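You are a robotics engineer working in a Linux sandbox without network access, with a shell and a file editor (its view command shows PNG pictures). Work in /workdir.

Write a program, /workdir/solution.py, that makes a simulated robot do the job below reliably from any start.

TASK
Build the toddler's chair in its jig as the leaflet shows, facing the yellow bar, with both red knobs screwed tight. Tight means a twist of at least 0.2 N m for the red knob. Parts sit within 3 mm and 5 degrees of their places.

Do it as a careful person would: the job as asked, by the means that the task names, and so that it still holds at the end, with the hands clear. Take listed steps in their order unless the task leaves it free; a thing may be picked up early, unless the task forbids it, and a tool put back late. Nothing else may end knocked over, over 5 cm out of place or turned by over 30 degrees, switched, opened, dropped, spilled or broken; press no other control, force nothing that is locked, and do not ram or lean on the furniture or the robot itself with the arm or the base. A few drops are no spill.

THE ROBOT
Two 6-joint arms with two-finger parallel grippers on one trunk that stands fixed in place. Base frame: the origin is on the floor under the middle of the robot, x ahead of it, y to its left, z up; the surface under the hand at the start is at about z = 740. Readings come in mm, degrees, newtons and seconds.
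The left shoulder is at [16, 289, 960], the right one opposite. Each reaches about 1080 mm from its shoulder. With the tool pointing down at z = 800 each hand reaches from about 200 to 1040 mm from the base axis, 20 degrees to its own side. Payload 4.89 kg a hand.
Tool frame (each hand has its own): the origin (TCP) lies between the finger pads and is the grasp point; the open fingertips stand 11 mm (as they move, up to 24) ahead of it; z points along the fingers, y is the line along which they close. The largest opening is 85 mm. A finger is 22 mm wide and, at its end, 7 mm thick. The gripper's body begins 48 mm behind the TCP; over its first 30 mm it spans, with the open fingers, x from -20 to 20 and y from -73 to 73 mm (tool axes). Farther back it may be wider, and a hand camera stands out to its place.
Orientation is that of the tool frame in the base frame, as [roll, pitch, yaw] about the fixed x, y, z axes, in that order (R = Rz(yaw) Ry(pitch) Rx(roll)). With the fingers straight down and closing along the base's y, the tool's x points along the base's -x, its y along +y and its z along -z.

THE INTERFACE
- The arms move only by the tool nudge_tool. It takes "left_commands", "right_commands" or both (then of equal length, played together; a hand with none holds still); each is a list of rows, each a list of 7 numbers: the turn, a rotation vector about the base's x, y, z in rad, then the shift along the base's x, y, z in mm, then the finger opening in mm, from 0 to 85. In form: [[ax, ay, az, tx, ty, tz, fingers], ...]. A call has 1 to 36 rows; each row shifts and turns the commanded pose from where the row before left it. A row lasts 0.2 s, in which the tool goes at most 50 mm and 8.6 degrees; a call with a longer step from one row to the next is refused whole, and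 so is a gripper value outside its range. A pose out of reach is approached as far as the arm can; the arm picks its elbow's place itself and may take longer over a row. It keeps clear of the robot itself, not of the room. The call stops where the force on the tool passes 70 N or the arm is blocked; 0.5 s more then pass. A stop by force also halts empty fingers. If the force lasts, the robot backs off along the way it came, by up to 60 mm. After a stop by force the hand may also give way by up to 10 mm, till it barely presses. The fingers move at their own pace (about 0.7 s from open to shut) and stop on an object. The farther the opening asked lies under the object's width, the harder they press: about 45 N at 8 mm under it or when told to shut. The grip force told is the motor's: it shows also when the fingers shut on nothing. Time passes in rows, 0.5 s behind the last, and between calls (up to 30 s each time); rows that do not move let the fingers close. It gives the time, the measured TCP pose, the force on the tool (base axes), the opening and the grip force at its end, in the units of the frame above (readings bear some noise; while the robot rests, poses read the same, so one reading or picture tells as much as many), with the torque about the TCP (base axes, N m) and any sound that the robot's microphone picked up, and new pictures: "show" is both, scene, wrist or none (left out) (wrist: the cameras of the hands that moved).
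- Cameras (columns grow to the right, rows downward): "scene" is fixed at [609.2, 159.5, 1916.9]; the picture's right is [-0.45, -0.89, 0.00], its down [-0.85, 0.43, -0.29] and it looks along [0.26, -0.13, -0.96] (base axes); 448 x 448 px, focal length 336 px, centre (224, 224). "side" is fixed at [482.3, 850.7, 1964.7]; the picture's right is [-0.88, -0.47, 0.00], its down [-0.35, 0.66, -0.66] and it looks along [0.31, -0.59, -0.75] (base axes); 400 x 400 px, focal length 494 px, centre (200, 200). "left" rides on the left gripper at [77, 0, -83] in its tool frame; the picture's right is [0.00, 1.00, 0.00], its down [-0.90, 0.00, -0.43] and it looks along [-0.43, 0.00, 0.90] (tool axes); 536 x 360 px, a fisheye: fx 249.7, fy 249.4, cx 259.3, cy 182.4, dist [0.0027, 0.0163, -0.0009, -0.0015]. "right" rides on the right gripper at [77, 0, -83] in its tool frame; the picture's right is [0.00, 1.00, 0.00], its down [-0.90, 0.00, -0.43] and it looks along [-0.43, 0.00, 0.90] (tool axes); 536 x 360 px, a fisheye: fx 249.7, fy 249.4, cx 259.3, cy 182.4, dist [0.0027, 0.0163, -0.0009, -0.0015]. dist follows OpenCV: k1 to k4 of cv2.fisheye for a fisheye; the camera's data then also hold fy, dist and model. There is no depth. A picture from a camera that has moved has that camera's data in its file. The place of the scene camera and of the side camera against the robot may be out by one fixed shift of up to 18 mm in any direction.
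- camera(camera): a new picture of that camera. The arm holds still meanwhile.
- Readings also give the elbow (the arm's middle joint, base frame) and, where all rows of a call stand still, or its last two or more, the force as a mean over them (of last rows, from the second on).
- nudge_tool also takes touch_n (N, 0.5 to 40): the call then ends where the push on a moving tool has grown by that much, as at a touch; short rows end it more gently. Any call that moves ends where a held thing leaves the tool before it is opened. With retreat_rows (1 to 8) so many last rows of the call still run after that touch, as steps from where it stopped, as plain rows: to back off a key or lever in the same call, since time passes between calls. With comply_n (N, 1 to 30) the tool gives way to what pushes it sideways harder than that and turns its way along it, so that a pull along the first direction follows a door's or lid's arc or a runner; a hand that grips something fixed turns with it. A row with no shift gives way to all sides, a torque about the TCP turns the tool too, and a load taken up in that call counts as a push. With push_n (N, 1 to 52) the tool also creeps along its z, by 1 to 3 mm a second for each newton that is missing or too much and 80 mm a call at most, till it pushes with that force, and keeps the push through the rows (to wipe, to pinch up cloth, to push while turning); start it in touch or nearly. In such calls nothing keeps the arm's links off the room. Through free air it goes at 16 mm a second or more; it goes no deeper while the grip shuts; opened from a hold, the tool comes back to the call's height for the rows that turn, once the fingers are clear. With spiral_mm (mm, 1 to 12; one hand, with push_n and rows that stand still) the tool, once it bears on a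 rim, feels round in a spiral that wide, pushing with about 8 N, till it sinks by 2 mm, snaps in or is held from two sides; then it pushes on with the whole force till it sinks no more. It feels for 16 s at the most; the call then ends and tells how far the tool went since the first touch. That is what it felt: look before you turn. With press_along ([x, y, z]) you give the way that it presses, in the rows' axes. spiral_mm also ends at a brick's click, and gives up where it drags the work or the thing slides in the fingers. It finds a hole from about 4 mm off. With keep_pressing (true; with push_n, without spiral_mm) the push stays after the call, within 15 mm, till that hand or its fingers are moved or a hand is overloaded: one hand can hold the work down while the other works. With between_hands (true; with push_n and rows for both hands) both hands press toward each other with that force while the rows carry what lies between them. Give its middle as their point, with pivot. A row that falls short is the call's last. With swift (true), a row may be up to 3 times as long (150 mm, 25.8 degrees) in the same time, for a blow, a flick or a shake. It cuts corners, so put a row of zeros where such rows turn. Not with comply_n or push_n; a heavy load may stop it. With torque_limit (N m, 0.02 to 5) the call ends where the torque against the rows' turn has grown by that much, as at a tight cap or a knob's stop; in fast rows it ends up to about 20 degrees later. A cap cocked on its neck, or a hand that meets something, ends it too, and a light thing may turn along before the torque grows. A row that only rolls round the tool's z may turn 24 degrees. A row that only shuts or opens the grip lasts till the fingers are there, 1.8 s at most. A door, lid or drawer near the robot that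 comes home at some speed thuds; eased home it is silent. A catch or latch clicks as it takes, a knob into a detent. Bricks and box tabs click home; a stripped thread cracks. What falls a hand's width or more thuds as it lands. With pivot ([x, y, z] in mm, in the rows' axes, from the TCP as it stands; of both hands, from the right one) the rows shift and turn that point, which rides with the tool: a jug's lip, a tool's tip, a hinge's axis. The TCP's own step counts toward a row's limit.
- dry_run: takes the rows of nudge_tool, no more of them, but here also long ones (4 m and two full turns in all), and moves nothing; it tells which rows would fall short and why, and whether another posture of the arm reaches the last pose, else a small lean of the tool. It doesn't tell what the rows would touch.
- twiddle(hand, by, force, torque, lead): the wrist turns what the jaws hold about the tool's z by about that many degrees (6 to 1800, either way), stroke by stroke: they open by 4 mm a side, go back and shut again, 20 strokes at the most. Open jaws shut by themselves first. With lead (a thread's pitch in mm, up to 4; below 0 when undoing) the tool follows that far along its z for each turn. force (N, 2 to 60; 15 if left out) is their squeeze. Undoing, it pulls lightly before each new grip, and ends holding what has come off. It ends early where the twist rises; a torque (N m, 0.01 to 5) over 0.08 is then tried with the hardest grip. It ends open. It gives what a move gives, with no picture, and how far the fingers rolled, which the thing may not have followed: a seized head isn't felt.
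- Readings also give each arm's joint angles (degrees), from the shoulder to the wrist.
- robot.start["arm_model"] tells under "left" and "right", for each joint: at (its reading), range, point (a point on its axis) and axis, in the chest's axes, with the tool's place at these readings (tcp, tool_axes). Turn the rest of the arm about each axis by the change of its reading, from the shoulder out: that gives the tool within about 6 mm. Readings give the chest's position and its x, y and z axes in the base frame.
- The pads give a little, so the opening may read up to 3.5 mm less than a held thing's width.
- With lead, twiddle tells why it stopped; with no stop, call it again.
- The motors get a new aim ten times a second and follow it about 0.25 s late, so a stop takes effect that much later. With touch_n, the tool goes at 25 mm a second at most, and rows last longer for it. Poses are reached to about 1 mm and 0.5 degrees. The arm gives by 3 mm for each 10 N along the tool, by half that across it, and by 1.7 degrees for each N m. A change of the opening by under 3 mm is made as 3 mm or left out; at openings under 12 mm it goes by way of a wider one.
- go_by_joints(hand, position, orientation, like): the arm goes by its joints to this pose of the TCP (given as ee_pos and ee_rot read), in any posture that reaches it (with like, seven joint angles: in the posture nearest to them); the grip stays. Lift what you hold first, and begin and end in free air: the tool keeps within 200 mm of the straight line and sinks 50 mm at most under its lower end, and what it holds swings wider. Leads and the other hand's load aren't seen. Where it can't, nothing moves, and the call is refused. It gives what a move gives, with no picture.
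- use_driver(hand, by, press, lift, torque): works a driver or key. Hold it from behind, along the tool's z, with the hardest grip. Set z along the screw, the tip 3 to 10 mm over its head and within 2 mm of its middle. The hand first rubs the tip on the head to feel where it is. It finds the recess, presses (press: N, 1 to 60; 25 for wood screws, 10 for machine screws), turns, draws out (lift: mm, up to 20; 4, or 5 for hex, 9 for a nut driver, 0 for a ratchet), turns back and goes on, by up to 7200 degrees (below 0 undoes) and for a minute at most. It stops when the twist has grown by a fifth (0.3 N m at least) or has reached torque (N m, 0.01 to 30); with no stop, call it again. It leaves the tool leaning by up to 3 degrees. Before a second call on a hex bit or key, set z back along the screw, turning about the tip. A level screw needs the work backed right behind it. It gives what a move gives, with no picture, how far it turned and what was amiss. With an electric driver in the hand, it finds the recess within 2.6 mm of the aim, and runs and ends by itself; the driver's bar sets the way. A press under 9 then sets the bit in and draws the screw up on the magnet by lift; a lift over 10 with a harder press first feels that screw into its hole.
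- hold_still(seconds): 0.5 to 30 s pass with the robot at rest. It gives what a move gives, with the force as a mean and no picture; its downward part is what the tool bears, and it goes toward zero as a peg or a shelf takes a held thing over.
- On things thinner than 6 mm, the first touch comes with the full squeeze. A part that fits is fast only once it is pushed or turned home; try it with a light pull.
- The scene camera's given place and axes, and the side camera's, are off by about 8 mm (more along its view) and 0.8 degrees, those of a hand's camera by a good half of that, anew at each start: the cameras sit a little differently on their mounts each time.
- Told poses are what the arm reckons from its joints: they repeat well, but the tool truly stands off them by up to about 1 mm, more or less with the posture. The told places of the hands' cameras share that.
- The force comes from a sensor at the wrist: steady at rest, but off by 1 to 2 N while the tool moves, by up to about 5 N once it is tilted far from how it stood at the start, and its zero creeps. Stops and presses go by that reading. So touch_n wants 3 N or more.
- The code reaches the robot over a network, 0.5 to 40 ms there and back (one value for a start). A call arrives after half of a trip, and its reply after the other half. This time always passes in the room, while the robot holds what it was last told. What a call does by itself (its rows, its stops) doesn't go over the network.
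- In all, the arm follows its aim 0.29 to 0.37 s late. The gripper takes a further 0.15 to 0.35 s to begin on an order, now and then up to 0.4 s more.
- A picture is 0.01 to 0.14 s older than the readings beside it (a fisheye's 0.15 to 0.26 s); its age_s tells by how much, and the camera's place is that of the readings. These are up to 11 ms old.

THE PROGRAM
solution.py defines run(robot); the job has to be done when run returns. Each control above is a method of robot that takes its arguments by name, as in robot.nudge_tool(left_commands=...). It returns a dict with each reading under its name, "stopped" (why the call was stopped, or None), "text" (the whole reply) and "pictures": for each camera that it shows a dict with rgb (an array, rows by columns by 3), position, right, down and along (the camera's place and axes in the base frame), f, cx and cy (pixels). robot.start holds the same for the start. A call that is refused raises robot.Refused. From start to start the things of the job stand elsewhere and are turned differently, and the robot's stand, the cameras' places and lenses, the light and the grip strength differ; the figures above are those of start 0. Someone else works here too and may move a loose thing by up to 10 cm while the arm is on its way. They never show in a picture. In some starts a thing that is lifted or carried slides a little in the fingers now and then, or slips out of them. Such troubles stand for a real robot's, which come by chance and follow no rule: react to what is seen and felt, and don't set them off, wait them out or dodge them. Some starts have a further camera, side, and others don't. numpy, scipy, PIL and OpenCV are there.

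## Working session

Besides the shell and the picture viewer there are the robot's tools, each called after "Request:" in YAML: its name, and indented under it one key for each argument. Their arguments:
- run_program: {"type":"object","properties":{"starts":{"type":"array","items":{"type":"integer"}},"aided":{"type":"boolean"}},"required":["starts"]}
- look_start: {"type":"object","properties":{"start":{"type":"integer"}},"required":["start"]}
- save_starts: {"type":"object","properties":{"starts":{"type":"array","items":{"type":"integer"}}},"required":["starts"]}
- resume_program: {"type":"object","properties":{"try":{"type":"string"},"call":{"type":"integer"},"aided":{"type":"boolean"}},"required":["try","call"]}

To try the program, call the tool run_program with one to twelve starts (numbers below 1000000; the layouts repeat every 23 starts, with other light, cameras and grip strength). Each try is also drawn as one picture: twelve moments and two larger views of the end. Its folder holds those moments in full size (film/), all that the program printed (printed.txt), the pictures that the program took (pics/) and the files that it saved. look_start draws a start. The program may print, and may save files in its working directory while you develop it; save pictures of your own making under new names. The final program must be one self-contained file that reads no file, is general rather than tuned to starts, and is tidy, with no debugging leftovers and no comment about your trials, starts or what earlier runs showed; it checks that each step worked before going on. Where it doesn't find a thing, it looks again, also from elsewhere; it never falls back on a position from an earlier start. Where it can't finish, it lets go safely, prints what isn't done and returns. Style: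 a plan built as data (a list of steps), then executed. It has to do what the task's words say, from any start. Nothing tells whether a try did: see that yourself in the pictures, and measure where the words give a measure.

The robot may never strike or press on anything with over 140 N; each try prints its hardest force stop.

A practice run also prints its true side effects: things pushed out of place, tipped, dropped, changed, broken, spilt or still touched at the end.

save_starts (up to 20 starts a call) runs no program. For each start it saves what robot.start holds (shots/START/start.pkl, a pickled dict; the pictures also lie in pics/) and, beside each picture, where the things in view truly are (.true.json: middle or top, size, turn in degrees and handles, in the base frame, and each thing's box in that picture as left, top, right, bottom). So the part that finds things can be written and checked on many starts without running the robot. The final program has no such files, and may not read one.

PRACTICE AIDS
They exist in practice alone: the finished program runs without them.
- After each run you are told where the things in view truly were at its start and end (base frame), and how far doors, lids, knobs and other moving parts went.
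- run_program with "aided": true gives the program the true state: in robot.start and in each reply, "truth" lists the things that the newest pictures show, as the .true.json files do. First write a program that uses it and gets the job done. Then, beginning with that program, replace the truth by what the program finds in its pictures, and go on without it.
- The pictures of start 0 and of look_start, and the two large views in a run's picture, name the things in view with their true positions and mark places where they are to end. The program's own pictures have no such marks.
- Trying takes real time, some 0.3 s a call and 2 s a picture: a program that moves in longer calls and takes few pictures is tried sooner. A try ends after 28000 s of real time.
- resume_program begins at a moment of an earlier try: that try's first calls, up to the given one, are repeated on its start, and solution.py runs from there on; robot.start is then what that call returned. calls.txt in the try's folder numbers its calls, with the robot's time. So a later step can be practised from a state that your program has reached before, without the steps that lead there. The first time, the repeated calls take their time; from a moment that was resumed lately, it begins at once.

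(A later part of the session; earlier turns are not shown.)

View /workdir/v/a.png

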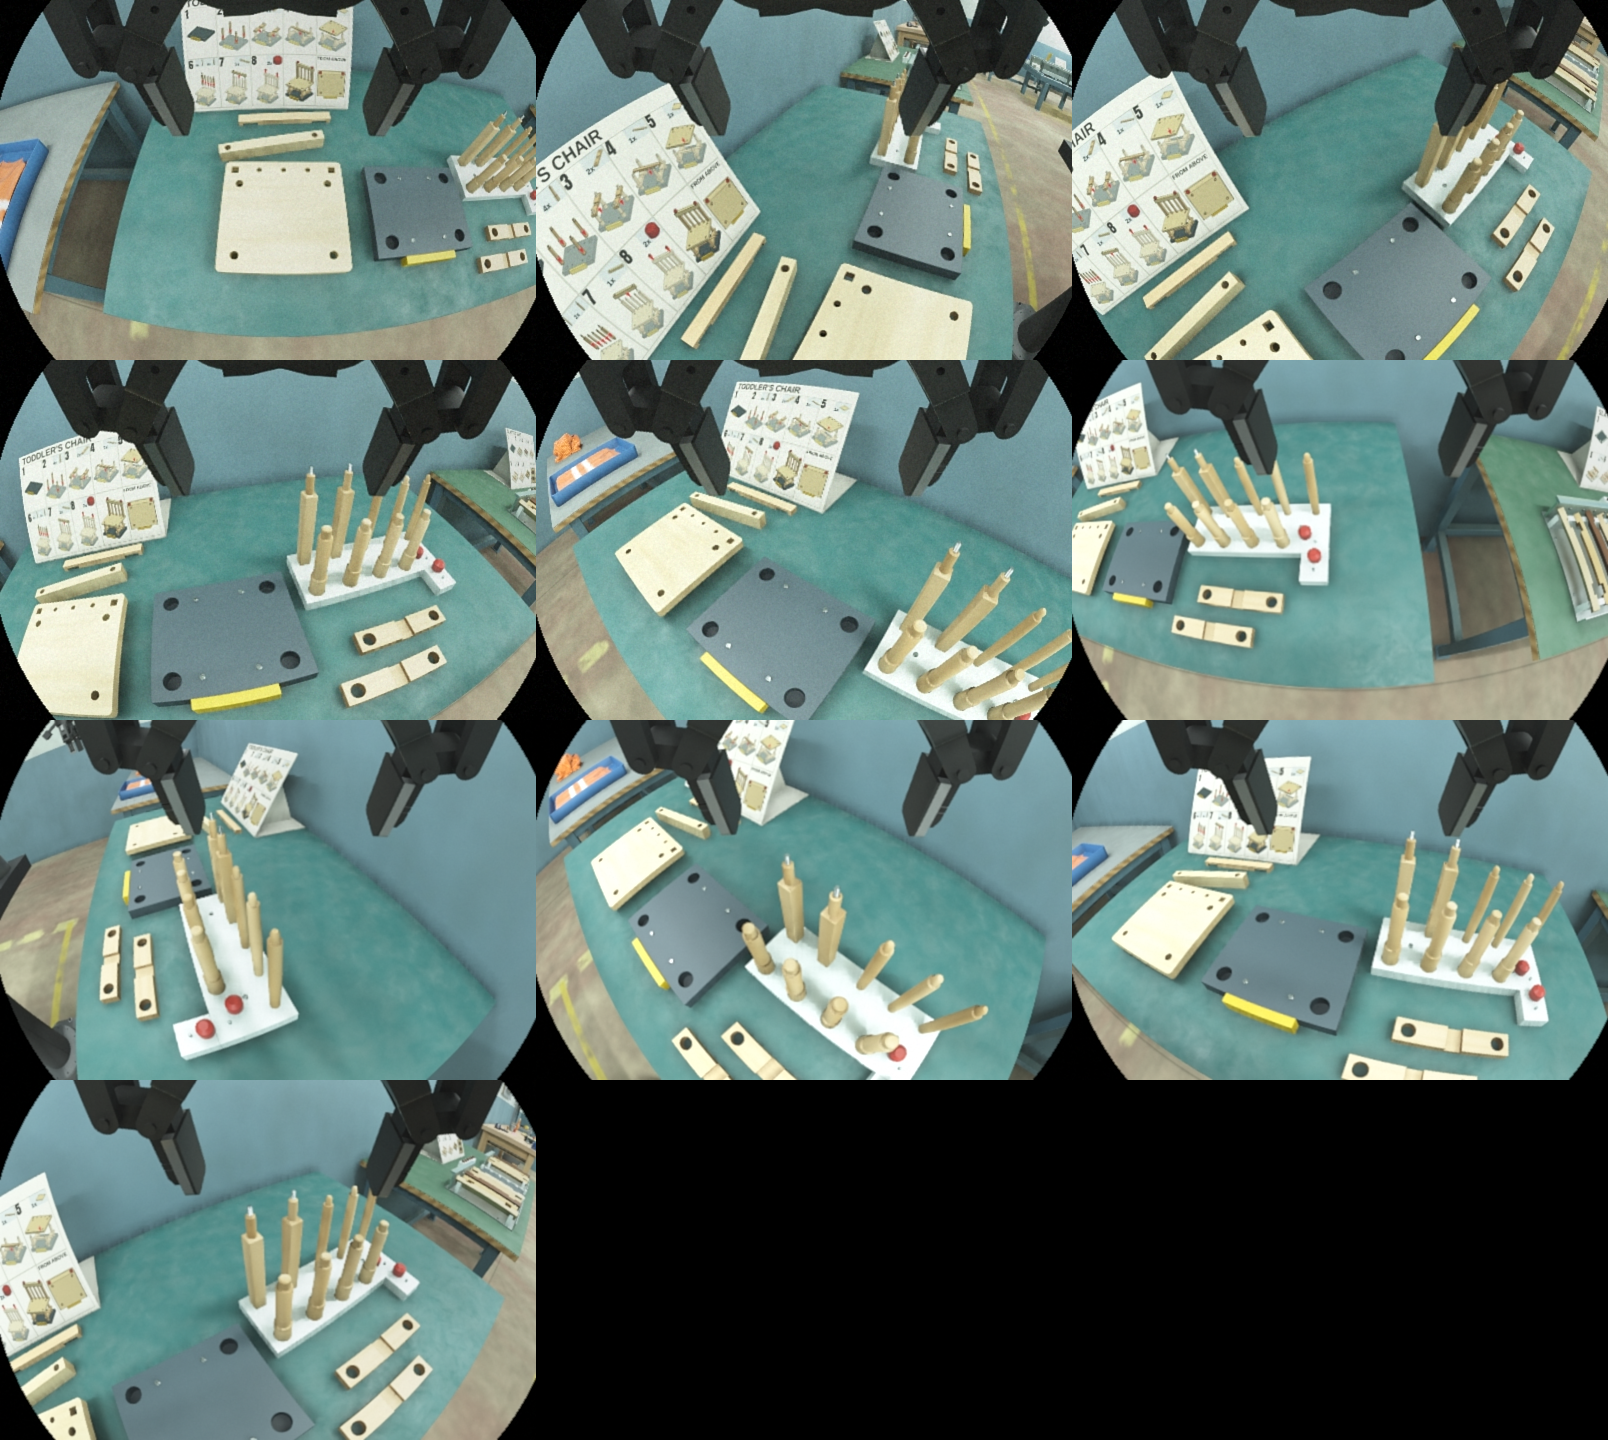

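```bash
cd /workdir && ls && cat src/a_geom.py
```

```text
base.py
build.py
dev.py
dimfit.py
geo1.py
geo2.py
lib.py
m0.pkl
mont.py
pics
runs
shots
solution.py
src
start0
tr.py
v
import functools
import itertools
import math

import cv2
import numpy as np
from scipy.sparse.csgraph import dijkstra
from scipy.spatial.transform import Rotation

# ---------------------------------------------------------------------------
# Poses (4 x 4 matrices, millimetres and degrees)
# ---------------------------------------------------------------------------

HANDS = ("left", "right")
UP = np.array([0.0, 0.0, 1.0])


def frame(position=(0, 0, 0), axes=None):
    pose = np.eye(4)
    pose[:3, 3] = position
    if axes is not None:
        pose[:3, :3] = axes
    return pose


def shift(x=0.0, y=0.0, z=0.0):
    return frame((x, y, z))


def turn(axis, degrees):
    i, j = {"x": (1, 2), "y": (2, 0), "z": (0, 1)}[axis]
    c, s = math.cos(math.radians(degrees)), math.sin(math.radians(degrees))
    pose = np.eye(4)
    pose[i, i], pose[i, j], pose[j, i], pose[j, j] = c, -s, s, c
    return pose


def inverse(pose):
    return frame(-pose[:3, :3].T @ pose[:3, 3], pose[:3, :3].T)


def apply(pose, points):
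    return np.asarray(points, float) @ pose[:3, :3].T + pose[:3, 3]


def twist(step):
    """The pose of a shift (mm) and a rotation vector (rad)."""
    return frame(step[:3], Rotation.from_rotvec(step[3:]).as_matrix())


def rotation_between(start, end):
    return Rotation.from_matrix(end[:3, :3] @ start[:3, :3].T).as_rotvec()


def gap_between(a, b):
    """Distance and angle between two poses."""
    return np.linalg.norm(a[:3, 3] - b[:3, 3]), math.degrees(np.linalg.norm(rotation_between(a, b)))


def line(start, end, step=8.0, swing=3.0):
    """Poses on the straight way from start to end, at most step mm and swing degrees apart."""
    distance, angle = gap_between(start, end)
    shares = np.linspace(0, 1, 1 + max(1, math.ceil(max(distance / step, angle / swing))))[:, None]
    poses = np.tile(start, (len(shares), 1, 1))
    poses[:, :3, :3] = Rotation.from_rotvec(shares * rotation_between(start, end)).as_matrix() @ start[:3, :3]
    poses[:, :3, 3] += shares * (end[:3, 3] - start[:3, 3])
    return poses


def along(path, step=8.0, swing=3.0):
    return np.concatenate([path[:1]] + [line(a, b, step, swing)[1:] for a, b in zip(path, path[1:])])


def about(point, rotation):
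    """The motion that makes a rotation about a point."""
    return frame(point) @ rotation @ frame(-np.asarray(point, float))


def heading(pose):
    return math.degrees(math.atan2(pose[1, 0], pose[0, 0]))


def lean(pose):
    return math.degrees(math.acos(min(1.0, max(-1.0, pose[2, 2]))))


def other(hand):
    return HANDS[1 - HANDS.index(hand)]


def unit(vectors):
    return vectors / (np.linalg.norm(vectors, axis=-1, keepdims=True) + 1e-12)


def dot(a, b):
    return np.einsum("...k,...k->...", a, b)


def tool_pose(position, azimuth=0.0, tilt=0.0, roll=0.0):
    """Fingers leaning by tilt from straight down towards azimuth; at roll 0 the camera trails."""
    return frame(position) @ turn("z", azimuth) @ turn("y", 180 - tilt) @ turn("z", roll)


# ---------------------------------------------------------------------------
# Shapes, made of boxes and cylinders
# ---------------------------------------------------------------------------

WOOD, TABLE, GREY, WHITE, YELLOW, RED, METAL, ROBOT, HOLE, UNKNOWN = range(10)


class Solid:
    def __init__(self, pose, half, material, is_round=False, edges=True):
        self.pose, self.half, self.material = pose, np.array(half, float), material
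        self.is_round, self.edges = is_round, edges

    def skin(self):
        """Points that cover the surface."""
        xs, ys, zs = (np.linspace(-h, h, 2 + int(h / 3.6)) for h in self.half)
        if self.is_round:
            a = np.linspace(0, 2 * math.pi, 6 + int(self.half[0] * 0.8), endpoint=False)
            ring = self.half[0] * np.c_[np.cos(a), np.sin(a)]
            cap = [(x, y) for x in xs for y in ys if math.hypot(x, y) < self.half[0]]
        else:
            ring = [(x, y) for x in xs for y in ys if x in xs[[0, -1]] or y in ys[[0, -1]]]
            cap = list(itertools.product(xs[1:-1], ys[1:-1]))
        return apply(self.pose, [(*p, z) for p in ring for z in zs] + [(*p, z) for p in cap for z in zs[[0, -1]]])

    def edge_samples(self, eye, spacing):
        """Points and tangents on the edges, and on the outline of a round side as seen from eye."""
        points, tangents = [], []
        if self.is_round:
            radius, height = self.half[0], self.half[2]
            a = np.linspace(0, 2 * math.pi, max(12, int(9 * radius / spacing)), endpoint=False)
            for z in (-height, height) if self.edges != "sides" else ():
                points.append(np.c_[radius * np.cos(a), radius * np.sin(a), np.full(len(a), z)])
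                tangents.append(np.c_[-np.sin(a), np.cos(a), np.zeros(len(a))])
            x, y, _ = apply(inverse(self.pose), eye)
            for side in (-1, 1) if self.material != HOLE else ():
                a = math.atan2(y, x) + side * math.acos(min(1.0, radius / (math.hypot(x, y) + 1e-9)))
                z = stations(height, spacing)
                points.append(np.c_[np.tile([radius * math.cos(a), radius * math.sin(a)], (len(z), 1)), z])
                tangents.append(np.tile(UP, (len(z), 1)))
        else:
            for axis, signs in itertools.product(range(3), itertools.product((-1, 1), repeat=2)):
                places = stations(self.half[axis], spacing)
                points.append(np.tile(self.half * np.insert(signs, axis, 0), (len(places), 1)))
                points[-1][:, axis] = places
                tangents.append(np.tile(np.eye(3)[axis], (len(places), 1)))
        return apply(self.pose, np.vstack(points)), np.vstack(tangents) @ self.pose[:3, :3].T


def stations(half, spacing):
    """Sample places along an edge, kept off its corners."""
    count = max(1, round((2 * half - 2) / spacing))
    return ((np.arange(count) + 0.5) / count * 2 - 1) * max(half - 1, 0)


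def box(x, y, z, material=WOOD, edges=True):
    """A box from its ranges; a single number is a width about zero."""
    ranges = np.array([(-r / 2, r / 2) if np.isscalar(r) else sorted(r) for r in (x, y, z)], float)
    return Solid(frame(ranges.mean(1)), (ranges[:, 1] - ranges[:, 0]) / 2, material, False, edges)


def rod(diameter, z, at=(0, 0), material=WOOD, edges=True):
    half = (diameter / 2, diameter / 2, abs(z[1] - z[0]) / 2)
    return Solid(shift(at[0], at[1], (z[0] + z[1]) / 2), half, material, True, edges)


class Body:
    """Surface points gathered in bunches, with a ball round each bunch and one round all."""

    def __init__(self, points):
        label = np.unique(np.floor(points / 24), axis=0, return_inverse=True)[1].ravel()
        sizes = np.bincount(label)
        self.points = np.array([np.resize(points[label == k], (sizes.max(), 3)) for k in range(len(sizes))])
        self.centres = (self.points.min(1) + self.points.max(1)) / 2
        self.radii = np.linalg.norm(self.points - self.centres[:, None], axis=2).max(1)
        self.middle = (points.min(0) + points.max(0)) / 2
        self.radius = np.linalg.norm(points - self.middle, axis=1).max()


class Shape:
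    def __init__(self, solids, holes=()):
        self.solids, self.holes = list(solids), list(holes)

    def skin(self):
        return np.vstack([solid.skin() for solid in self.solids])

    def body(self):
        return Body(self.skin)

    def edge_samples(self, eye, spacing):
        samples = [solid.edge_samples(eye, spacing) for solid in self.solids + self.holes if solid.edges]
        return tuple(np.vstack(column) for column in zip(*samples))


class Thing:
    """A shape with a pose: in the base frame, or in the tool frame of the hand that holds it."""

    def __init__(self, kind, pose, shape=None, hand=None):
        self.kind, self.pose, self.shape, self.hand = kind, pose, shape or SHAPES[kind], hand


class Solids:
    """The solids of several (thing, pose) pairs as arrays, for rays and distances."""

    def __init__(self, posed, holes=False):
        rows = [(index, pose @ s.pose, s) for index, (thing, pose) in enumerate(posed)
                for s in (thing.shape.holes if holes else thing.shape.solids)]
        poses = np.array([r[1] for r in rows]).reshape(-1, 4, 4)
        self.owner = np.array([r[0] for r in rows], int)
        self.axes, self.centre = poses[:, :3, :3], poses[:, :3, 3]
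        self.half = np.array([r[2].half for r in rows]).reshape(-1, 3)
        self.is_round = np.array([r[2].is_round for r in rows], bool)
        self.material = np.array([r[2].material for r in rows], int)

    def distances(self, points, which=slice(None)):
        """Signed distances, as chosen solids by points; each solid may have points of its own."""
        local = np.abs((points - self.centre[which][:, None]) @ self.axes[which])
        is_round = self.is_round[which]
        local[is_round, :, 0] = np.hypot(local[is_round, :, 0], local[is_round, :, 1])
        local[is_round, :, 1] = -1e3
        over = local - self.half[which][:, None]
        outside = np.maximum(over, 0)
        return np.sqrt(np.einsum("spk,spk->sp", outside, outside)) + np.minimum(over.max(2), 0)

    def clearances(self, body, poses, limit):
        """How far the body stays from all solids at each pose, up to limit."""
        result = np.full(len(poses), float(limit))
        axes, places = poses[:, :3, :3].transpose(0, 2, 1), poses[:, None, :3, 3]
        solid, pose = np.nonzero(self.distances((body.middle @ axes) + places[:, 0]) < body.radius + limit)
        pair, bunch = np.nonzero(self.distances(body.centres @ axes[pose] + places[pose], solid) < body.radii + limit)
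        solid, pose = solid[pair], pose[pair]
        np.minimum.at(result, pose, self.distances(body.points[bunch] @ axes[pose] + places[pose], solid).min(1))
        return result

    def cast(self, eye, rays):
        """For each ray: distance of the first hit, its solid (-1 for none) and how far the face looks up."""
        best, index, facing = np.full(len(rays), np.inf), np.full(len(rays), -1), np.zeros(len(rays))
        towards = self.centre - eye
        ahead = rays @ towards.T
        size = np.einsum("sk,sk->s", self.half, self.half)
        near = np.einsum("sk,sk->s", towards, towards) - np.maximum(ahead, 0) ** 2 < size
        for s in np.flatnonzero(near.any(0)):
            which = np.flatnonzero(near[:, s])
            origin, d = -towards[s] @ self.axes[s], rays[which] @ self.axes[s]
            d[np.abs(d) < 1e-9] = 1e-9
            t0, t1 = (-self.half[s] - origin) / d, (self.half[s] - origin) / d
            enter, leave = np.minimum(t0, t1), np.maximum(t0, t1)
            if self.is_round[s]:
                a, b = d[:, 0] ** 2 + d[:, 1] ** 2, d[:, :2] @ origin[:2]
                disc = b * b - a * (origin[:2] @ origin[:2] - self.half[s, 0] ** 2)
                root = np.sqrt(np.maximum(disc, 0))
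                enter[:, :2] = np.where(disc > 0, (-b - root) / a, np.inf)[:, None]
                leave[:, :2] = ((-b + root) / a)[:, None]
            face, t = enter.argmax(1), enter.max(1)
            hit = (t < leave.min(1)) & (t > 0) & (t < best[which])
            up = -np.sign(d[np.arange(len(d)), face]) * self.axes[s][2, face]
            if self.is_round[s]:
                side = (origin[:2] + np.where(hit, t, 0)[:, None] * d[:, :2]) @ self.axes[s][2, :2] / self.half[s, 0]
                up = np.where(face < 2, side, up)
            which = which[hit]
            best[which], index[which], facing[which] = t[hit], s, up[hit]
        return best, index, facing
```

```bash
cd /workdir && cat src/b_parts.py src/d_arm.py
```

```text
# ---------------------------------------------------------------------------
# The kit. Each part has z up and its origin in the middle of its underside.
# The jig's x points from the yellow bar to the chair's back.
# ---------------------------------------------------------------------------

TABLE_Z = 740.0
LEG_SPOTS = [(70, 85), (70, -85), (-70, 85), (-70, -85)]
BACK_X, POST_Y, SPINDLE_Y = 101.0, (96.0, -96.0), (48.0, 0.0, -48.0)
SEAT_X = 10.0
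RACK_SOCKETS = ([("leg", shift(-36, y, 8)) for y in (130, 64, -2, -68)]
                + [("post", shift(36, y, 7)) for y in (130, 64)]
                + [("spindle", shift(36, y, 7)) for y in (-7, -69, -131)])


def bore(diameter, z, at=(0, 0)):
    return rod(diameter, z, at, HOLE)


SHAPES = {
    "table": Shape([box((0, 2000), 4000, (-40, 0), TABLE, False)]),
    "leaflet": Shape([Solid(turn("y", 30) @ shift(1.5, 0, 153), (1.5, 215, 153), WHITE)]),
    "jig": Shape([box(200, 236, (0, 26), GREY), box((-116, -100), 120, (0, 28), YELLOW)],
                 [bore(29, (6, 26), at) for at in LEG_SPOTS]),
    "rack": Shape([box((-60, 59), (-160, 156), (0, 22), WHITE), box((-118, -60), (-160, -108), (0, 22), WHITE)]),
    "stand": Shape([box(174, (44, 58), (0, 22), WHITE), box(174, (-58, -44), (0, 22), WHITE),
                    box(60, 88, (0, 3), METAL, False)]),
    "leg": Shape([rod(28, (0, 50)), rod(22, (50, 133.5)), rod(15, (133.5, 149.5))]),
    "side": Shape([box(180, 36, (0, 8)), box((12.5, 90), 36, (8, 16)), box((-90, -12.5), 36, (8, 16))],
                  [bore(23, (0, 16), (x, 0)) for x in (-70, 70)]),
    "cross": Shape([box(226, 24, (8, 16)), box(133, 24, (0, 8)), box((103.5, 113), 24, (0, 8)),
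                    box((-113, -103.5), 24, (0, 8))]),
    "seat": Shape([box(220, 232, (0, 16))],
                  [bore(15.5, (0, 16), (x - SEAT_X, y)) for x, y in LEG_SPOTS]
                  + [bore(10.4, (0, 16), (BACK_X - SEAT_X, y)) for y in SPINDLE_Y]
                  + [Solid(shift(BACK_X - SEAT_X, y, 8), (7.4, 7.4, 8), HOLE) for y in POST_Y]),
    "post": Shape([box(14, 14, (0, 15)), box(22, 22, (15, 165)), rod(13, (165, 197)),
                   rod(5.5, (197, 211), material=METAL)]),
    "spindle": Shape([rod(10, (1, 15)), rod(15.4, (15, 40)), rod(17, (40, 65), edges="sides"),
                      rod(17.8, (65, 115), edges="sides"), rod(17, (115, 140), edges="sides"),
                      rod(15.4, (140, 165)), rod(10, (165, 179))]),
    "rail": Shape([box(232, 24, (0, 34))], [bore(14, (0, 34), (x, 0)) for x in POST_Y]),
    "knob": Shape([rod(27, (3, 18), material=RED, edges="sides"), rod(21, (0, 3), material=RED),
                   rod(21, (18, 22), material=RED, edges=False), rod(15, (22, 25), material=RED)]),
}
KIT = {"leg": 4, "side": 2, "cross": 1, "seat": 1, "spindle": 3, "post": 2, "rail": 1, "knob": 2}
WIDTH = {"leg": 22.0, "side": 36.0, "cross": 24.0, "seat": 16.0, "spindle": 17.6, "post": 22.0, "rail": 24.0, "knob": 27.0}
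SYMMETRY = {"leg": 24, "side": 2, "cross": 2, "seat": 1, "spindle": 24, "post": 4, "rail": 2, "knob": 24}


def pad_tip(opening):
    """How far the fingertips stand ahead of the TCP."""
    return math.sqrt(57.15 ** 2 - (opening / 2 - 5.3) ** 2) - 32.6


def link(start, end, width, side):
    """A gripper link between two (y, z) points of the tool frame."""
    (y0, z0), (y1, z1) = start, end
    slope = math.degrees(math.atan2(z1 - z0, side * (y1 - y0)))
    pose = shift(0, side * (y0 + y1) / 2, (z0 + z1) / 2) @ turn("x", slope)
    return Solid(pose, (width / 2, math.hypot(y1 - y0, z1 - z0) / 2 + 4, 6.5), ROBOT)


@functools.lru_cache(maxsize=None)
def gripper_shape(opening):
    """The gripper with its camera, in the tool frame."""
    y, tip = opening / 2, pad_tip(opening)
    heel, openings = tip - 37.5, (0, 25, 40, 85)
    knuckle = np.interp(opening, openings, (56, 61, 62.5, 63)), -np.interp(opening, openings, (67, 74, 78, 90))
    solids = [box(36, 44, (-70, -48), ROBOT), box(40, 86, (-105, -64), ROBOT), rod(76, (-200, -104), material=ROBOT),
              box((-57, -30), 34, (-125, -83), ROBOT),
              Solid(shift(82, 0, -100) @ turn("y", -25), (14, 17, 13), ROBOT),
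              Solid(shift(53, 0, -118) @ turn("y", -25), (18, 12, 5), ROBOT)]
    for side in (-1, 1):
        solids += [box(22, (side * y, side * (y + 7)), (heel, tip), ROBOT),
                   box(20, (side * (y + 7), side * (y + 13)), (heel, tip - 6), ROBOT),
                   link((y + 7, heel - 4), (y + 27, heel - 12), 29, side),
                   link((y + 27, heel - 12), knuckle, 29, side), link((y + 7, heel - 7), (13, -85), 40, side)]
    return Shape(solids)


# ---------------------------------------------------------------------------
# The arms: where their links lie for a pose of the tool
# ---------------------------------------------------------------------------

SHOULDER = {"left": np.array([60.0, 420.0, 960.0]), "right": np.array([60.0, -420.0, 960.0])}
UPPER_ARM, FOREARM, WRIST_OFFSET, WRIST_LINK, TOOL_LENGTH = 425.0, 392.0, 134.0, 100.0, 242.0


class Postures:
    """The arm of one hand at each of several tool poses; spare is positive where the pose is within reach."""

    def __init__(self, hand, poses):
        poses = np.asarray(poses).reshape(-1, 4, 4)
        side, shoulder = (1 if hand == "left" else -1), SHOULDER[hand]
        x, z = poses[:, :3, 0], poses[:, :3, 2]
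        wrist = poses[:, :3, 3] - TOOL_LENGTH * z
        out = wrist - shoulder
        radius = np.maximum(np.hypot(out[:, 0], out[:, 1]), WRIST_OFFSET + 1)
        swing = np.arctan2(out[:, 1], out[:, 0]) + side * np.arcsin(WRIST_OFFSET / radius)
        ahead = np.c_[np.cos(swing), np.sin(swing), np.zeros(len(swing))]
        normal = np.cross(UP, ahead)
        hinge = unit(np.cross(z, normal))
        bend = wrist - WRIST_LINK * hinge
        forearm_end = bend + side * WRIST_OFFSET * normal
        forward, rise = dot(forearm_end - shoulder, ahead), forearm_end[:, 2] - shoulder[2]
        stretch = np.hypot(forward, rise)
        cosine = (stretch ** 2 + UPPER_ARM ** 2 - FOREARM ** 2) / (2 * stretch * UPPER_ARM)
        upper = np.arctan2(forward, rise) - np.arccos(np.clip(cosine, -1, 1))
        elbow = shoulder + UPPER_ARM * (np.sin(upper)[:, None] * ahead + np.cos(upper)[:, None] * UP)
        pitch = np.degrees(np.arctan2(dot(forearm_end - elbow, ahead), (forearm_end - elbow)[:, 2])
                           + np.arctan2(hinge[:, 2], dot(hinge, ahead)))
        sideways = np.degrees(np.arcsin(np.clip(dot(z, normal), -1, 1)))
        roll = np.degrees(np.arccos(np.clip(dot(-hinge, x), -1, 1)))
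        self.spare = np.min([UPPER_ARM + FOREARM - 4 - stretch, stretch - 280, radius - 260, 3 * (168 - roll),
                             3 * (64 - np.abs(sideways)), 3 * (pitch + 55), 3 * (250 - pitch)], 0)
        inward = -side * normal
        self.links = [(shoulder + 138 * inward, elbow + 138 * inward, 62), (elbow, elbow + 138 * inward, 62),
                      (elbow, forearm_end, 44), (forearm_end - 15 * inward, bend, 52),
                      (bend - 15 * hinge, wrist, 45), (wrist - 20 * z, wrist + 60 * z, 42)]

    def clearances(self, solids, limit):
        """How far the links from the elbow on stay from the solids at each pose, up to limit."""
        result = np.full(len(self.spare), float(limit))
        for start, end, radius in self.links[1:]:
            length = np.linalg.norm(end[0] - start[0])
            near = (solids.distances((start + end) / 2) < length / 2 + radius + limit).any(1)
            if near.any():
                balls = start + np.linspace(0, 1, 2 + int(length / 25))[:, None, None] * (end - start)
                gaps = solids.distances(balls.reshape(-1, 3), near).min(0).reshape(balls.shape[:2])
                result = np.minimum(result, gaps.min(0) - radius)
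        return result

    def shape(self):
        """The links at the first pose."""
        solids = []
        for start, end, radius in self.links:
            z = unit(end[0] - start[0])
            x = unit(np.cross(z, (0.3, 0.5, 0.8)))
            pose = frame((start[0] + end[0]) / 2, np.c_[x, np.cross(z, x), z])
            solids.append(Solid(pose, (radius, radius, np.linalg.norm(end[0] - start[0]) / 2 + 0.7 * radius), ROBOT, True))
        return Shape(solids)
```

```bash
cd /workdir && cat src/c_vision.py; cat lib.py build.py tr.py dev.py mont.py
```

```text
# ---------------------------------------------------------------------------
# Vision: the edges of the shapes are fitted to the colour edges of pictures
# ---------------------------------------------------------------------------

class Mount:
    """How a camera truly sits against its told place, as a pose in the told camera frame."""

    def __init__(self):
        self.pose = np.eye(4)


class View:
    """One picture with the tool poses and grippers of its moment."""

    def __init__(self, picture, mount, tools, grippers, hand=None):
        self.picture, self.mount, self.tools, self.grippers, self.hand = picture, mount, tools, grippers, hand
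        axes = np.array([picture["right"], picture["down"], picture["along"]], float).T
        self.told = frame(picture["position"], Rotation.from_matrix(axes).as_matrix())
        self.pose = np.eye(4)
        self.image = cv2.GaussianBlur(np.asarray(picture["rgb"], np.float32), (0, 0), 0.6)

    def camera(self):
        return self.told @ self.mount.pose @ self.pose

    def pose_of(self, thing):
        return thing.pose if thing.hand is None else self.tools[thing.hand] @ thing.pose

    def pixels(self, local):
        """Pixels of points given in the camera frame."""
        p = self.picture
        if p.get("model") == "fisheye":
            radius = np.hypot(local[..., 0], local[..., 1]) + 1e-9
            angle = np.arctan2(radius, local[..., 2])
            scale = angle * np.polyval([*p["dist"][::-1], 1.0], np.minimum(angle, 1.5) ** 2) / radius
        else:
            scale = 1 / np.maximum(local[..., 2], 1e-3)
        return local[..., :2] * scale[..., None] * (p["f"], p.get("fy", p["f"])) + (p["cx"], p["cy"])

    def project(self, points):
        return self.pixels(apply(inverse(self.camera()), points))

    def covers(self, pixels, margin=4):
        height, width = self.image.shape[:2]
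        inside = (pixels >= margin).all(-1) & (pixels < (width - 1 - margin, height - 1 - margin)).all(-1)
        if self.picture.get("model") == "fisheye":
            off = np.linalg.norm(pixels - (self.picture["cx"], self.picture["cy"]), axis=-1)
            inside &= off < 1.04 * self.picture["f"] - margin
        return inside

    def colours(self, pixels, image=None):
        flat = np.asarray(pixels, np.float32).reshape(-1, pixels.shape[-2], 2)
        image = self.image if image is None else image
        values = cv2.remap(image, flat, None, cv2.INTER_LINEAR, borderMode=cv2.BORDER_REPLICATE)
        return values.reshape(pixels.shape[:-1] + image.shape[2:])


class Expected:
    """What a view should show, given the things that are known."""

    def __init__(self, view, things):
        self.things = list(things) + [g for g in view.grippers.values() if g not in things]
        posed = [(thing, view.pose_of(thing)) for thing in self.things]
        self.solids, self.holes = Solids(posed), Solids(posed, holes=True)
        self.eye = view.camera()[:3, 3]

    def along(self, rays):
        """Distance, index of the thing, material and colour that each ray meets."""
        distance, index, facing = self.solids.cast(self.eye, rays)
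        owner = np.where(index < 0, -1, self.solids.owner[index])
        material = np.where(index < 0, UNKNOWN, self.solids.material[index])
        points = self.eye + rays * np.minimum(distance, 1e5)[:, None]
        for thing in np.intersect1d(owner, self.holes.owner):
            which = np.flatnonzero(owner == thing)
            inner = points[which] + 0.05 * rays[which]
            material[which[self.holes.distances(inner, self.holes.owner == thing).min(0) < 0]] = HOLE
        shade = np.where(material == HOLE, 1.0, 0.76 + 0.24 * facing)
        return distance, owner, material, COLOURS[material] * shade[:, None]


class Edges:
    """Samples of a thing's edges that a view should show, with the colour change across each."""

    def __init__(self, view, thing, expected, spacing=4.0):
        self.view, self.thing = view, thing
        pose, eye = view.pose_of(thing), expected.eye
        focal = view.picture["f"]
        step = spacing * max(np.linalg.norm(pose[:3, 3] - eye), 110) / focal
        local, tangents = thing.shape.edge_samples(apply(inverse(pose), eye), min(step, 8.0))
        points = apply(pose, local)
        keep = view.covers(view.project(points))
        local, points, tangents = local[keep], points[keep], tangents[keep] @ pose[:3, :3].T
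        distance = np.linalg.norm(points - eye, axis=1)
        rays = unit(points - eye)
        across = unit(np.cross(rays, tangents))
        index = expected.things.index(thing)
        offsets = np.array([-3.5, -1.3, 1.3, 3.5]) / focal
        probes = unit(rays[None] + offsets[:, None, None] * across[None]).reshape(-1, 3)
        far, owner, material, colour = (a.reshape(4, len(rays), *a.shape[1:]) for a in expected.along(probes))
        slack = 5 + 5 * distance / focal
        keep = (far[1:3] > distance - slack).all(0)
        keep &= ((owner[1:3] == index) & (far[1:3] < distance + slack)).any(0)
        keep &= (material[1:3] != UNKNOWN).all(0)
        keep &= ~(np.isin(material, (BLACK, PAD)) & (owner != index)).any(0)
        if thing.kind == "gripper":
            keep &= (material != BLACK).all(0)
        change = colour[2] - colour[1]
        keep &= np.linalg.norm(change, axis=1) > 30
        keep &= ~((material[1:3] == HOLE).any(0) & (owner[1] != owner[2]))
        self.local, self.change = local[keep], unit(change[keep])
        self.crease = (material[1] == material[2])[keep]
        self.on_hole = (material[1:3] == HOLE).any(0)[keep]
        pixels = view.project(points[keep])
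        along = unit(view.project(points[keep] + 0.1 * tangents[keep]) - pixels)
        self.normal = np.c_[-along[:, 1], along[:, 0]]
        side = np.einsum("ij,ij->i", view.project(points[keep] + 0.1 * across[keep]) - pixels, self.normal)
        self.normal *= np.sign(side)[:, None]
        self.found, self.weight = pixels, np.zeros(len(pixels))

    def points(self):
        return apply(self.view.pose_of(self.thing), self.local)

    def match(self, reach):
        """Find the picture's edge within reach pixels of each sample."""
        if not len(self.local):
            return
        pixels = self.view.project(self.points())
        offsets = np.arange(-reach - 1.5, reach + 1.51, 0.5)
        along = np.c_[self.normal[:, 1], -self.normal[:, 0]][:, None]
        lines = pixels[:, None] + offsets[None, :, None] * self.normal[:, None]
        profile = sum(self.view.colours(lines + k * along) for k in (-1, 0, 1)) / 3
        rise = profile[:, 4:] - profile[:, :-4]
        signed = np.einsum("nkc,nc->nk", rise, self.change)
        size = np.linalg.norm(rise, axis=2)
        offsets = offsets[2:-2]
        peak = np.zeros(size.shape, bool)
        peak[:, 1:-1] = (size[:, 1:-1] >= size[:, :-2]) & (size[:, 1:-1] > size[:, 2:])
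        merit = np.where(peak & (signed > 0.3 * size), np.sqrt(np.maximum(signed, 0)), 0)
        best = np.clip((merit * np.exp(-0.5 * (offsets / reach) ** 2)).argmax(1), 1, len(offsets) - 2)
        rows = np.arange(len(best))
        a, b, c = size[rows, best - 1], size[rows, best], size[rows, best + 1]
        offset = offsets[best] + 0.25 * np.clip((a - c) / np.minimum(a - 2 * b + c, -1e-6), -1, 1)
        self.found = pixels + offset[:, None] * self.normal
        self.weight = np.clip((merit[rows, best] ** 2 - 7) / 25, 0, 1) * np.where(self.crease, 0.4, 1.0)

    def misses(self):
        return np.einsum("ij,ij->i", self.view.project(self.points()) - self.found, self.normal)

    def support(self, which=slice(None)):
        """The share of the outline that the picture confirms, and the number of samples."""
        good = ((np.abs(self.misses()) < 1.2) & (self.weight > 0.05))[which][~self.crease[which]]
        return (float(good.mean()) if len(good) else 0.0), len(good)


def spreads(x=0.0, y=0.0, z=0.0, roll=0.0, pitch=0.0, yaw=0.0):
    """How far a pose may be off along and about its own axes; zero holds it fixed."""
    return np.array([x, y, z, *np.radians([roll, pitch, yaw])])


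def fit(pairs, free, things, reaches=(8, 5, 3, 2), pivots=None):
    """Move the poses in free (owner: spreads) till the (view, thing) pairs match their pictures.

    Returns the edges of each pair and the remaining spread of each free pose.
    """
    owners = list(free)
    pivots = {owner: frame((pivots or {}).get(owner, (0, 0, 0))) for owner in owners}
    sigma = np.concatenate([np.maximum(free[owner], 1e-7) for owner in owners])
    moved, edges, system = np.zeros(len(sigma)), [], np.eye(len(sigma))
    for reach in reaches:
        expected = {view: Expected(view, things) for view in {view for view, _ in pairs}}
        edges = [Edges(view, thing, expected[view]) for view, thing in pairs]
        for e in edges:
            e.match(reach)
        for scale in (0.5, 0.3, 0.2):
            system, pull = np.eye(len(sigma)), -moved / sigma
            for e in edges:
                if not len(e.local):
                    continue
                view, to_camera = e.view, inverse(e.view.camera())
                local = apply(to_camera, e.points())
                slope = np.stack([np.einsum("ij,ij->i", view.pixels(local + d) - view.pixels(local - d), e.normal)
                                  for d in 0.05 * np.eye(3)], 1) / 0.1
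                jacobian = np.zeros((len(local), len(sigma)))
                for k, owner in enumerate(owners):
                    if owner is e.thing:
                        own = slope @ (to_camera @ view.pose_of(owner))[:3, :3]
                        jacobian[:, 6 * k:6 * k + 6] = np.c_[own, np.cross(e.local - pivots[owner][:3, 3], own)]
                    elif owner is view.mount or (owner is view and e.thing.hand != view.hand):
                        jacobian[:, 6 * k:6 * k + 6] = -np.c_[slope, np.cross(local, slope)]
                miss = e.misses()
                weight = e.weight / (1 + (miss / max(0.5, scale * reach)) ** 2) ** 2
                jacobian *= sigma
                system += jacobian.T @ (weight[:, None] * jacobian)
                pull -= jacobian.T @ (weight * miss)
            step = np.linalg.solve(system, pull) * sigma
            moved += step
            for k, owner in enumerate(owners):
                owner.pose = owner.pose @ pivots[owner] @ twist(step[6 * k:6 * k + 6]) @ inverse(pivots[owner])
    left = np.sqrt(np.diag(np.linalg.inv(system))) * sigma
    return edges, {owner: left[6 * k:6 * k + 6] for k, owner in enumerate(owners)}
import glob,pickle
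for _f in sorted(glob.glob('/workdir/src/[a-y]_*.py')): exec(compile(open(_f).read(),_f,'exec'))
from PIL import Image, ImageDraw
from dev import tile
MOUNTS={c:Mount() for c in('left','right','scene','side')}
def mkview(pic,cam,state,mounts=MOUNTS):
    tools={h:frame(state[h+'_ee_pos'],Rotation.from_euler('xyz',state[h+'_ee_rot'],degrees=True).as_matrix()) for h in HANDS}
    gr={h:Thing('gripper',gripper_shape(state[h+'_finger_gap']),np.eye(4),h) for h in HANDS}
    return View(pic,mounts[cam],tools,gr,cam if cam in HANDS else None)
def loadview(path,mounts=MOUNTS):
    r=pickle.load(open(path,'rb')); cam=list(r['pictures'])[0]
    return mkview(r['pictures'][cam],cam,r['state'],mounts)
def T(kind,x,y,z,yaw=0): return Thing(kind,SHAPES[kind],shift(x,y,z)@turn('z',yaw))
def pstr(P): return '%s rpy%s'%(P[:3,3].round(2),Rotation.from_matrix(P[:3,:3]).as_euler('xyz',degrees=True).round(2))
def overlay(view,edges,sc=2,crop=None,label=''):
    im=Image.fromarray(np.asarray(view.picture['rgb'])); im=im.resize((im.width*sc,im.height*sc),Image.BICUBIC); d=ImageDraw.Draw(im)
    for e in edges:
        if e.view is not view or not len(e.local): continue
        px=(view.project(e.points())+0.5)*sc; m=e.misses()
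        for p,mi,w in zip(px,m,e.weight):
            c=(0,0,255) if w<0.05 else (0,200,0) if abs(mi)<0.6 else (255,140,0) if abs(mi)<1.2 else (255,0,0)
            d.rectangle([p[0]-1,p[1]-1,p[0],p[1]],fill=c)
    if crop: im=im.crop([c*sc for c in crop])
    if view.hand: im=im.rotate(180)
    ImageDraw.Draw(im).text((4,4),label,fill=(255,0,255))
    return im
import glob,sys
parts=[open(f).read() for f in sorted(glob.glob('/workdir/src/[a-y]_*.py'))]
parts+=[open(f).read() for f in sys.argv[1:]]
open('/workdir/solution.py','w').write(''.join(parts))
import json,pickle
def truth(s):
    d={}
    for c in ['scene','side','left','right']:
        try: t=json.load(open(f'shots/{s}/pics/000_{c}.true.json'))['things']
        except: continue
        for x in t: d[(x['name'],tuple(x['centre']))]=x
    return [d[k] for k in sorted(d)]
import numpy as np, pickle, cv2, json
from PIL import Image, ImageDraw
def load(path):
    r=pickle.load(open(path,'rb'))
    return list(r['pictures'].values())[0] if 'pictures' in r else r
def proj(p,X,C=None,R=None):
    C=np.array(p['position']) if C is None else C
    R=np.array([p['right'],p['down'],p['along']]) if R is None else R
    q=(X-C)@R.T
    if 'dist' in p:
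        r=np.hypot(q[...,0],q[...,1])+1e-9; th=np.arctan2(r,q[...,2]); k=p['dist']; t2=th*th
        d=th*(1+t2*(k[0]+t2*(k[1]+t2*(k[2]+t2*k[3]))))/r
        return np.stack([p['f']*d*q[...,0]+p['cx'],p['fy']*d*q[...,1]+p['cy']],-1)
    return np.stack([p['f']*q[...,0]/q[...,2]+p['cx'],p['f']*q[...,1]/q[...,2]+p['cy']],-1)
def ortho(p,o,u,v,ur,vr,sc,grid=10,**k):
    # plane o+a*u+b*v ; a to the right, b up
    a=np.arange(ur[0],ur[1],1/sc); b=np.arange(vr[1],vr[0],-1/sc)
    X=np.array(o)+a[None,:,None]*np.array(u)+b[:,None,None]*np.array(v)
    uv=proj(p,X,**k).astype(np.float32)
    im=Image.fromarray(cv2.remap(p['rgb'],uv[...,0],uv[...,1],cv2.INTER_CUBIC)); d=ImageDraw.Draw(im,'RGBA')
    if grid:
        for t in range(int(np.ceil(ur[0]/grid))*grid,int(ur[1]),grid):
            d.line([((t-ur[0])*sc,0),((t-ur[0])*sc,im.height)],fill=(255,0,255,70)); 
            if t%(2*grid)==0: d.text(((t-ur[0])*sc,0),str(t),fill=(255,0,0))
        for t in range(int(np.ceil(vr[0]/grid))*grid,int(vr[1]),grid):
            d.line([(0,(vr[1]-t)*sc),(im.width,(vr[1]-t)*sc)],fill=(255,0,255,70)); 
            if t%(2*grid)==0: d.text((0,(vr[1]-t)*sc),str(t),fill=(255,0,0))
    return im
def tile(ims,cols,out='v/a.png'):
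    w=max(i.width for i in ims); h=max(i.height for i in ims)
    W=Image.new('RGB',(w*cols,h*((len(ims)+cols-1)//cols)))
    for i,im in enumerate(ims): W.paste(im,(w*(i%cols),h*(i//cols)))
    W.save(out)
import sys,pickle
from PIL import Image, ImageDraw
def mont(d,names,out='v/a.png',cols=3,sc=1,rot=True,crop=None):
    ims=[]
    for n in names:
        r=pickle.load(open(f'{d}/{n}.pkl','rb'))
        p=list(r['pictures'].values())[0] if 'pictures' in r else r
        im=Image.fromarray(p['rgb'])
        if rot: im=im.rotate(180)
        if crop: im=im.crop(crop)
        im=im.resize((int(im.width*sc),int(im.height*sc)),Image.LANCZOS); ImageDraw.Draw(im).text((4,4),n,fill=(255,0,0)); ims.append(im)
    w,h=ims[0].size
    W=Image.new('RGB',(w*cols,h*((len(ims)+cols-1)//cols)))
    for i,im in enumerate(ims): W.paste(im,(w*(i%cols),h*(i//cols)))
    W.save(out)
```

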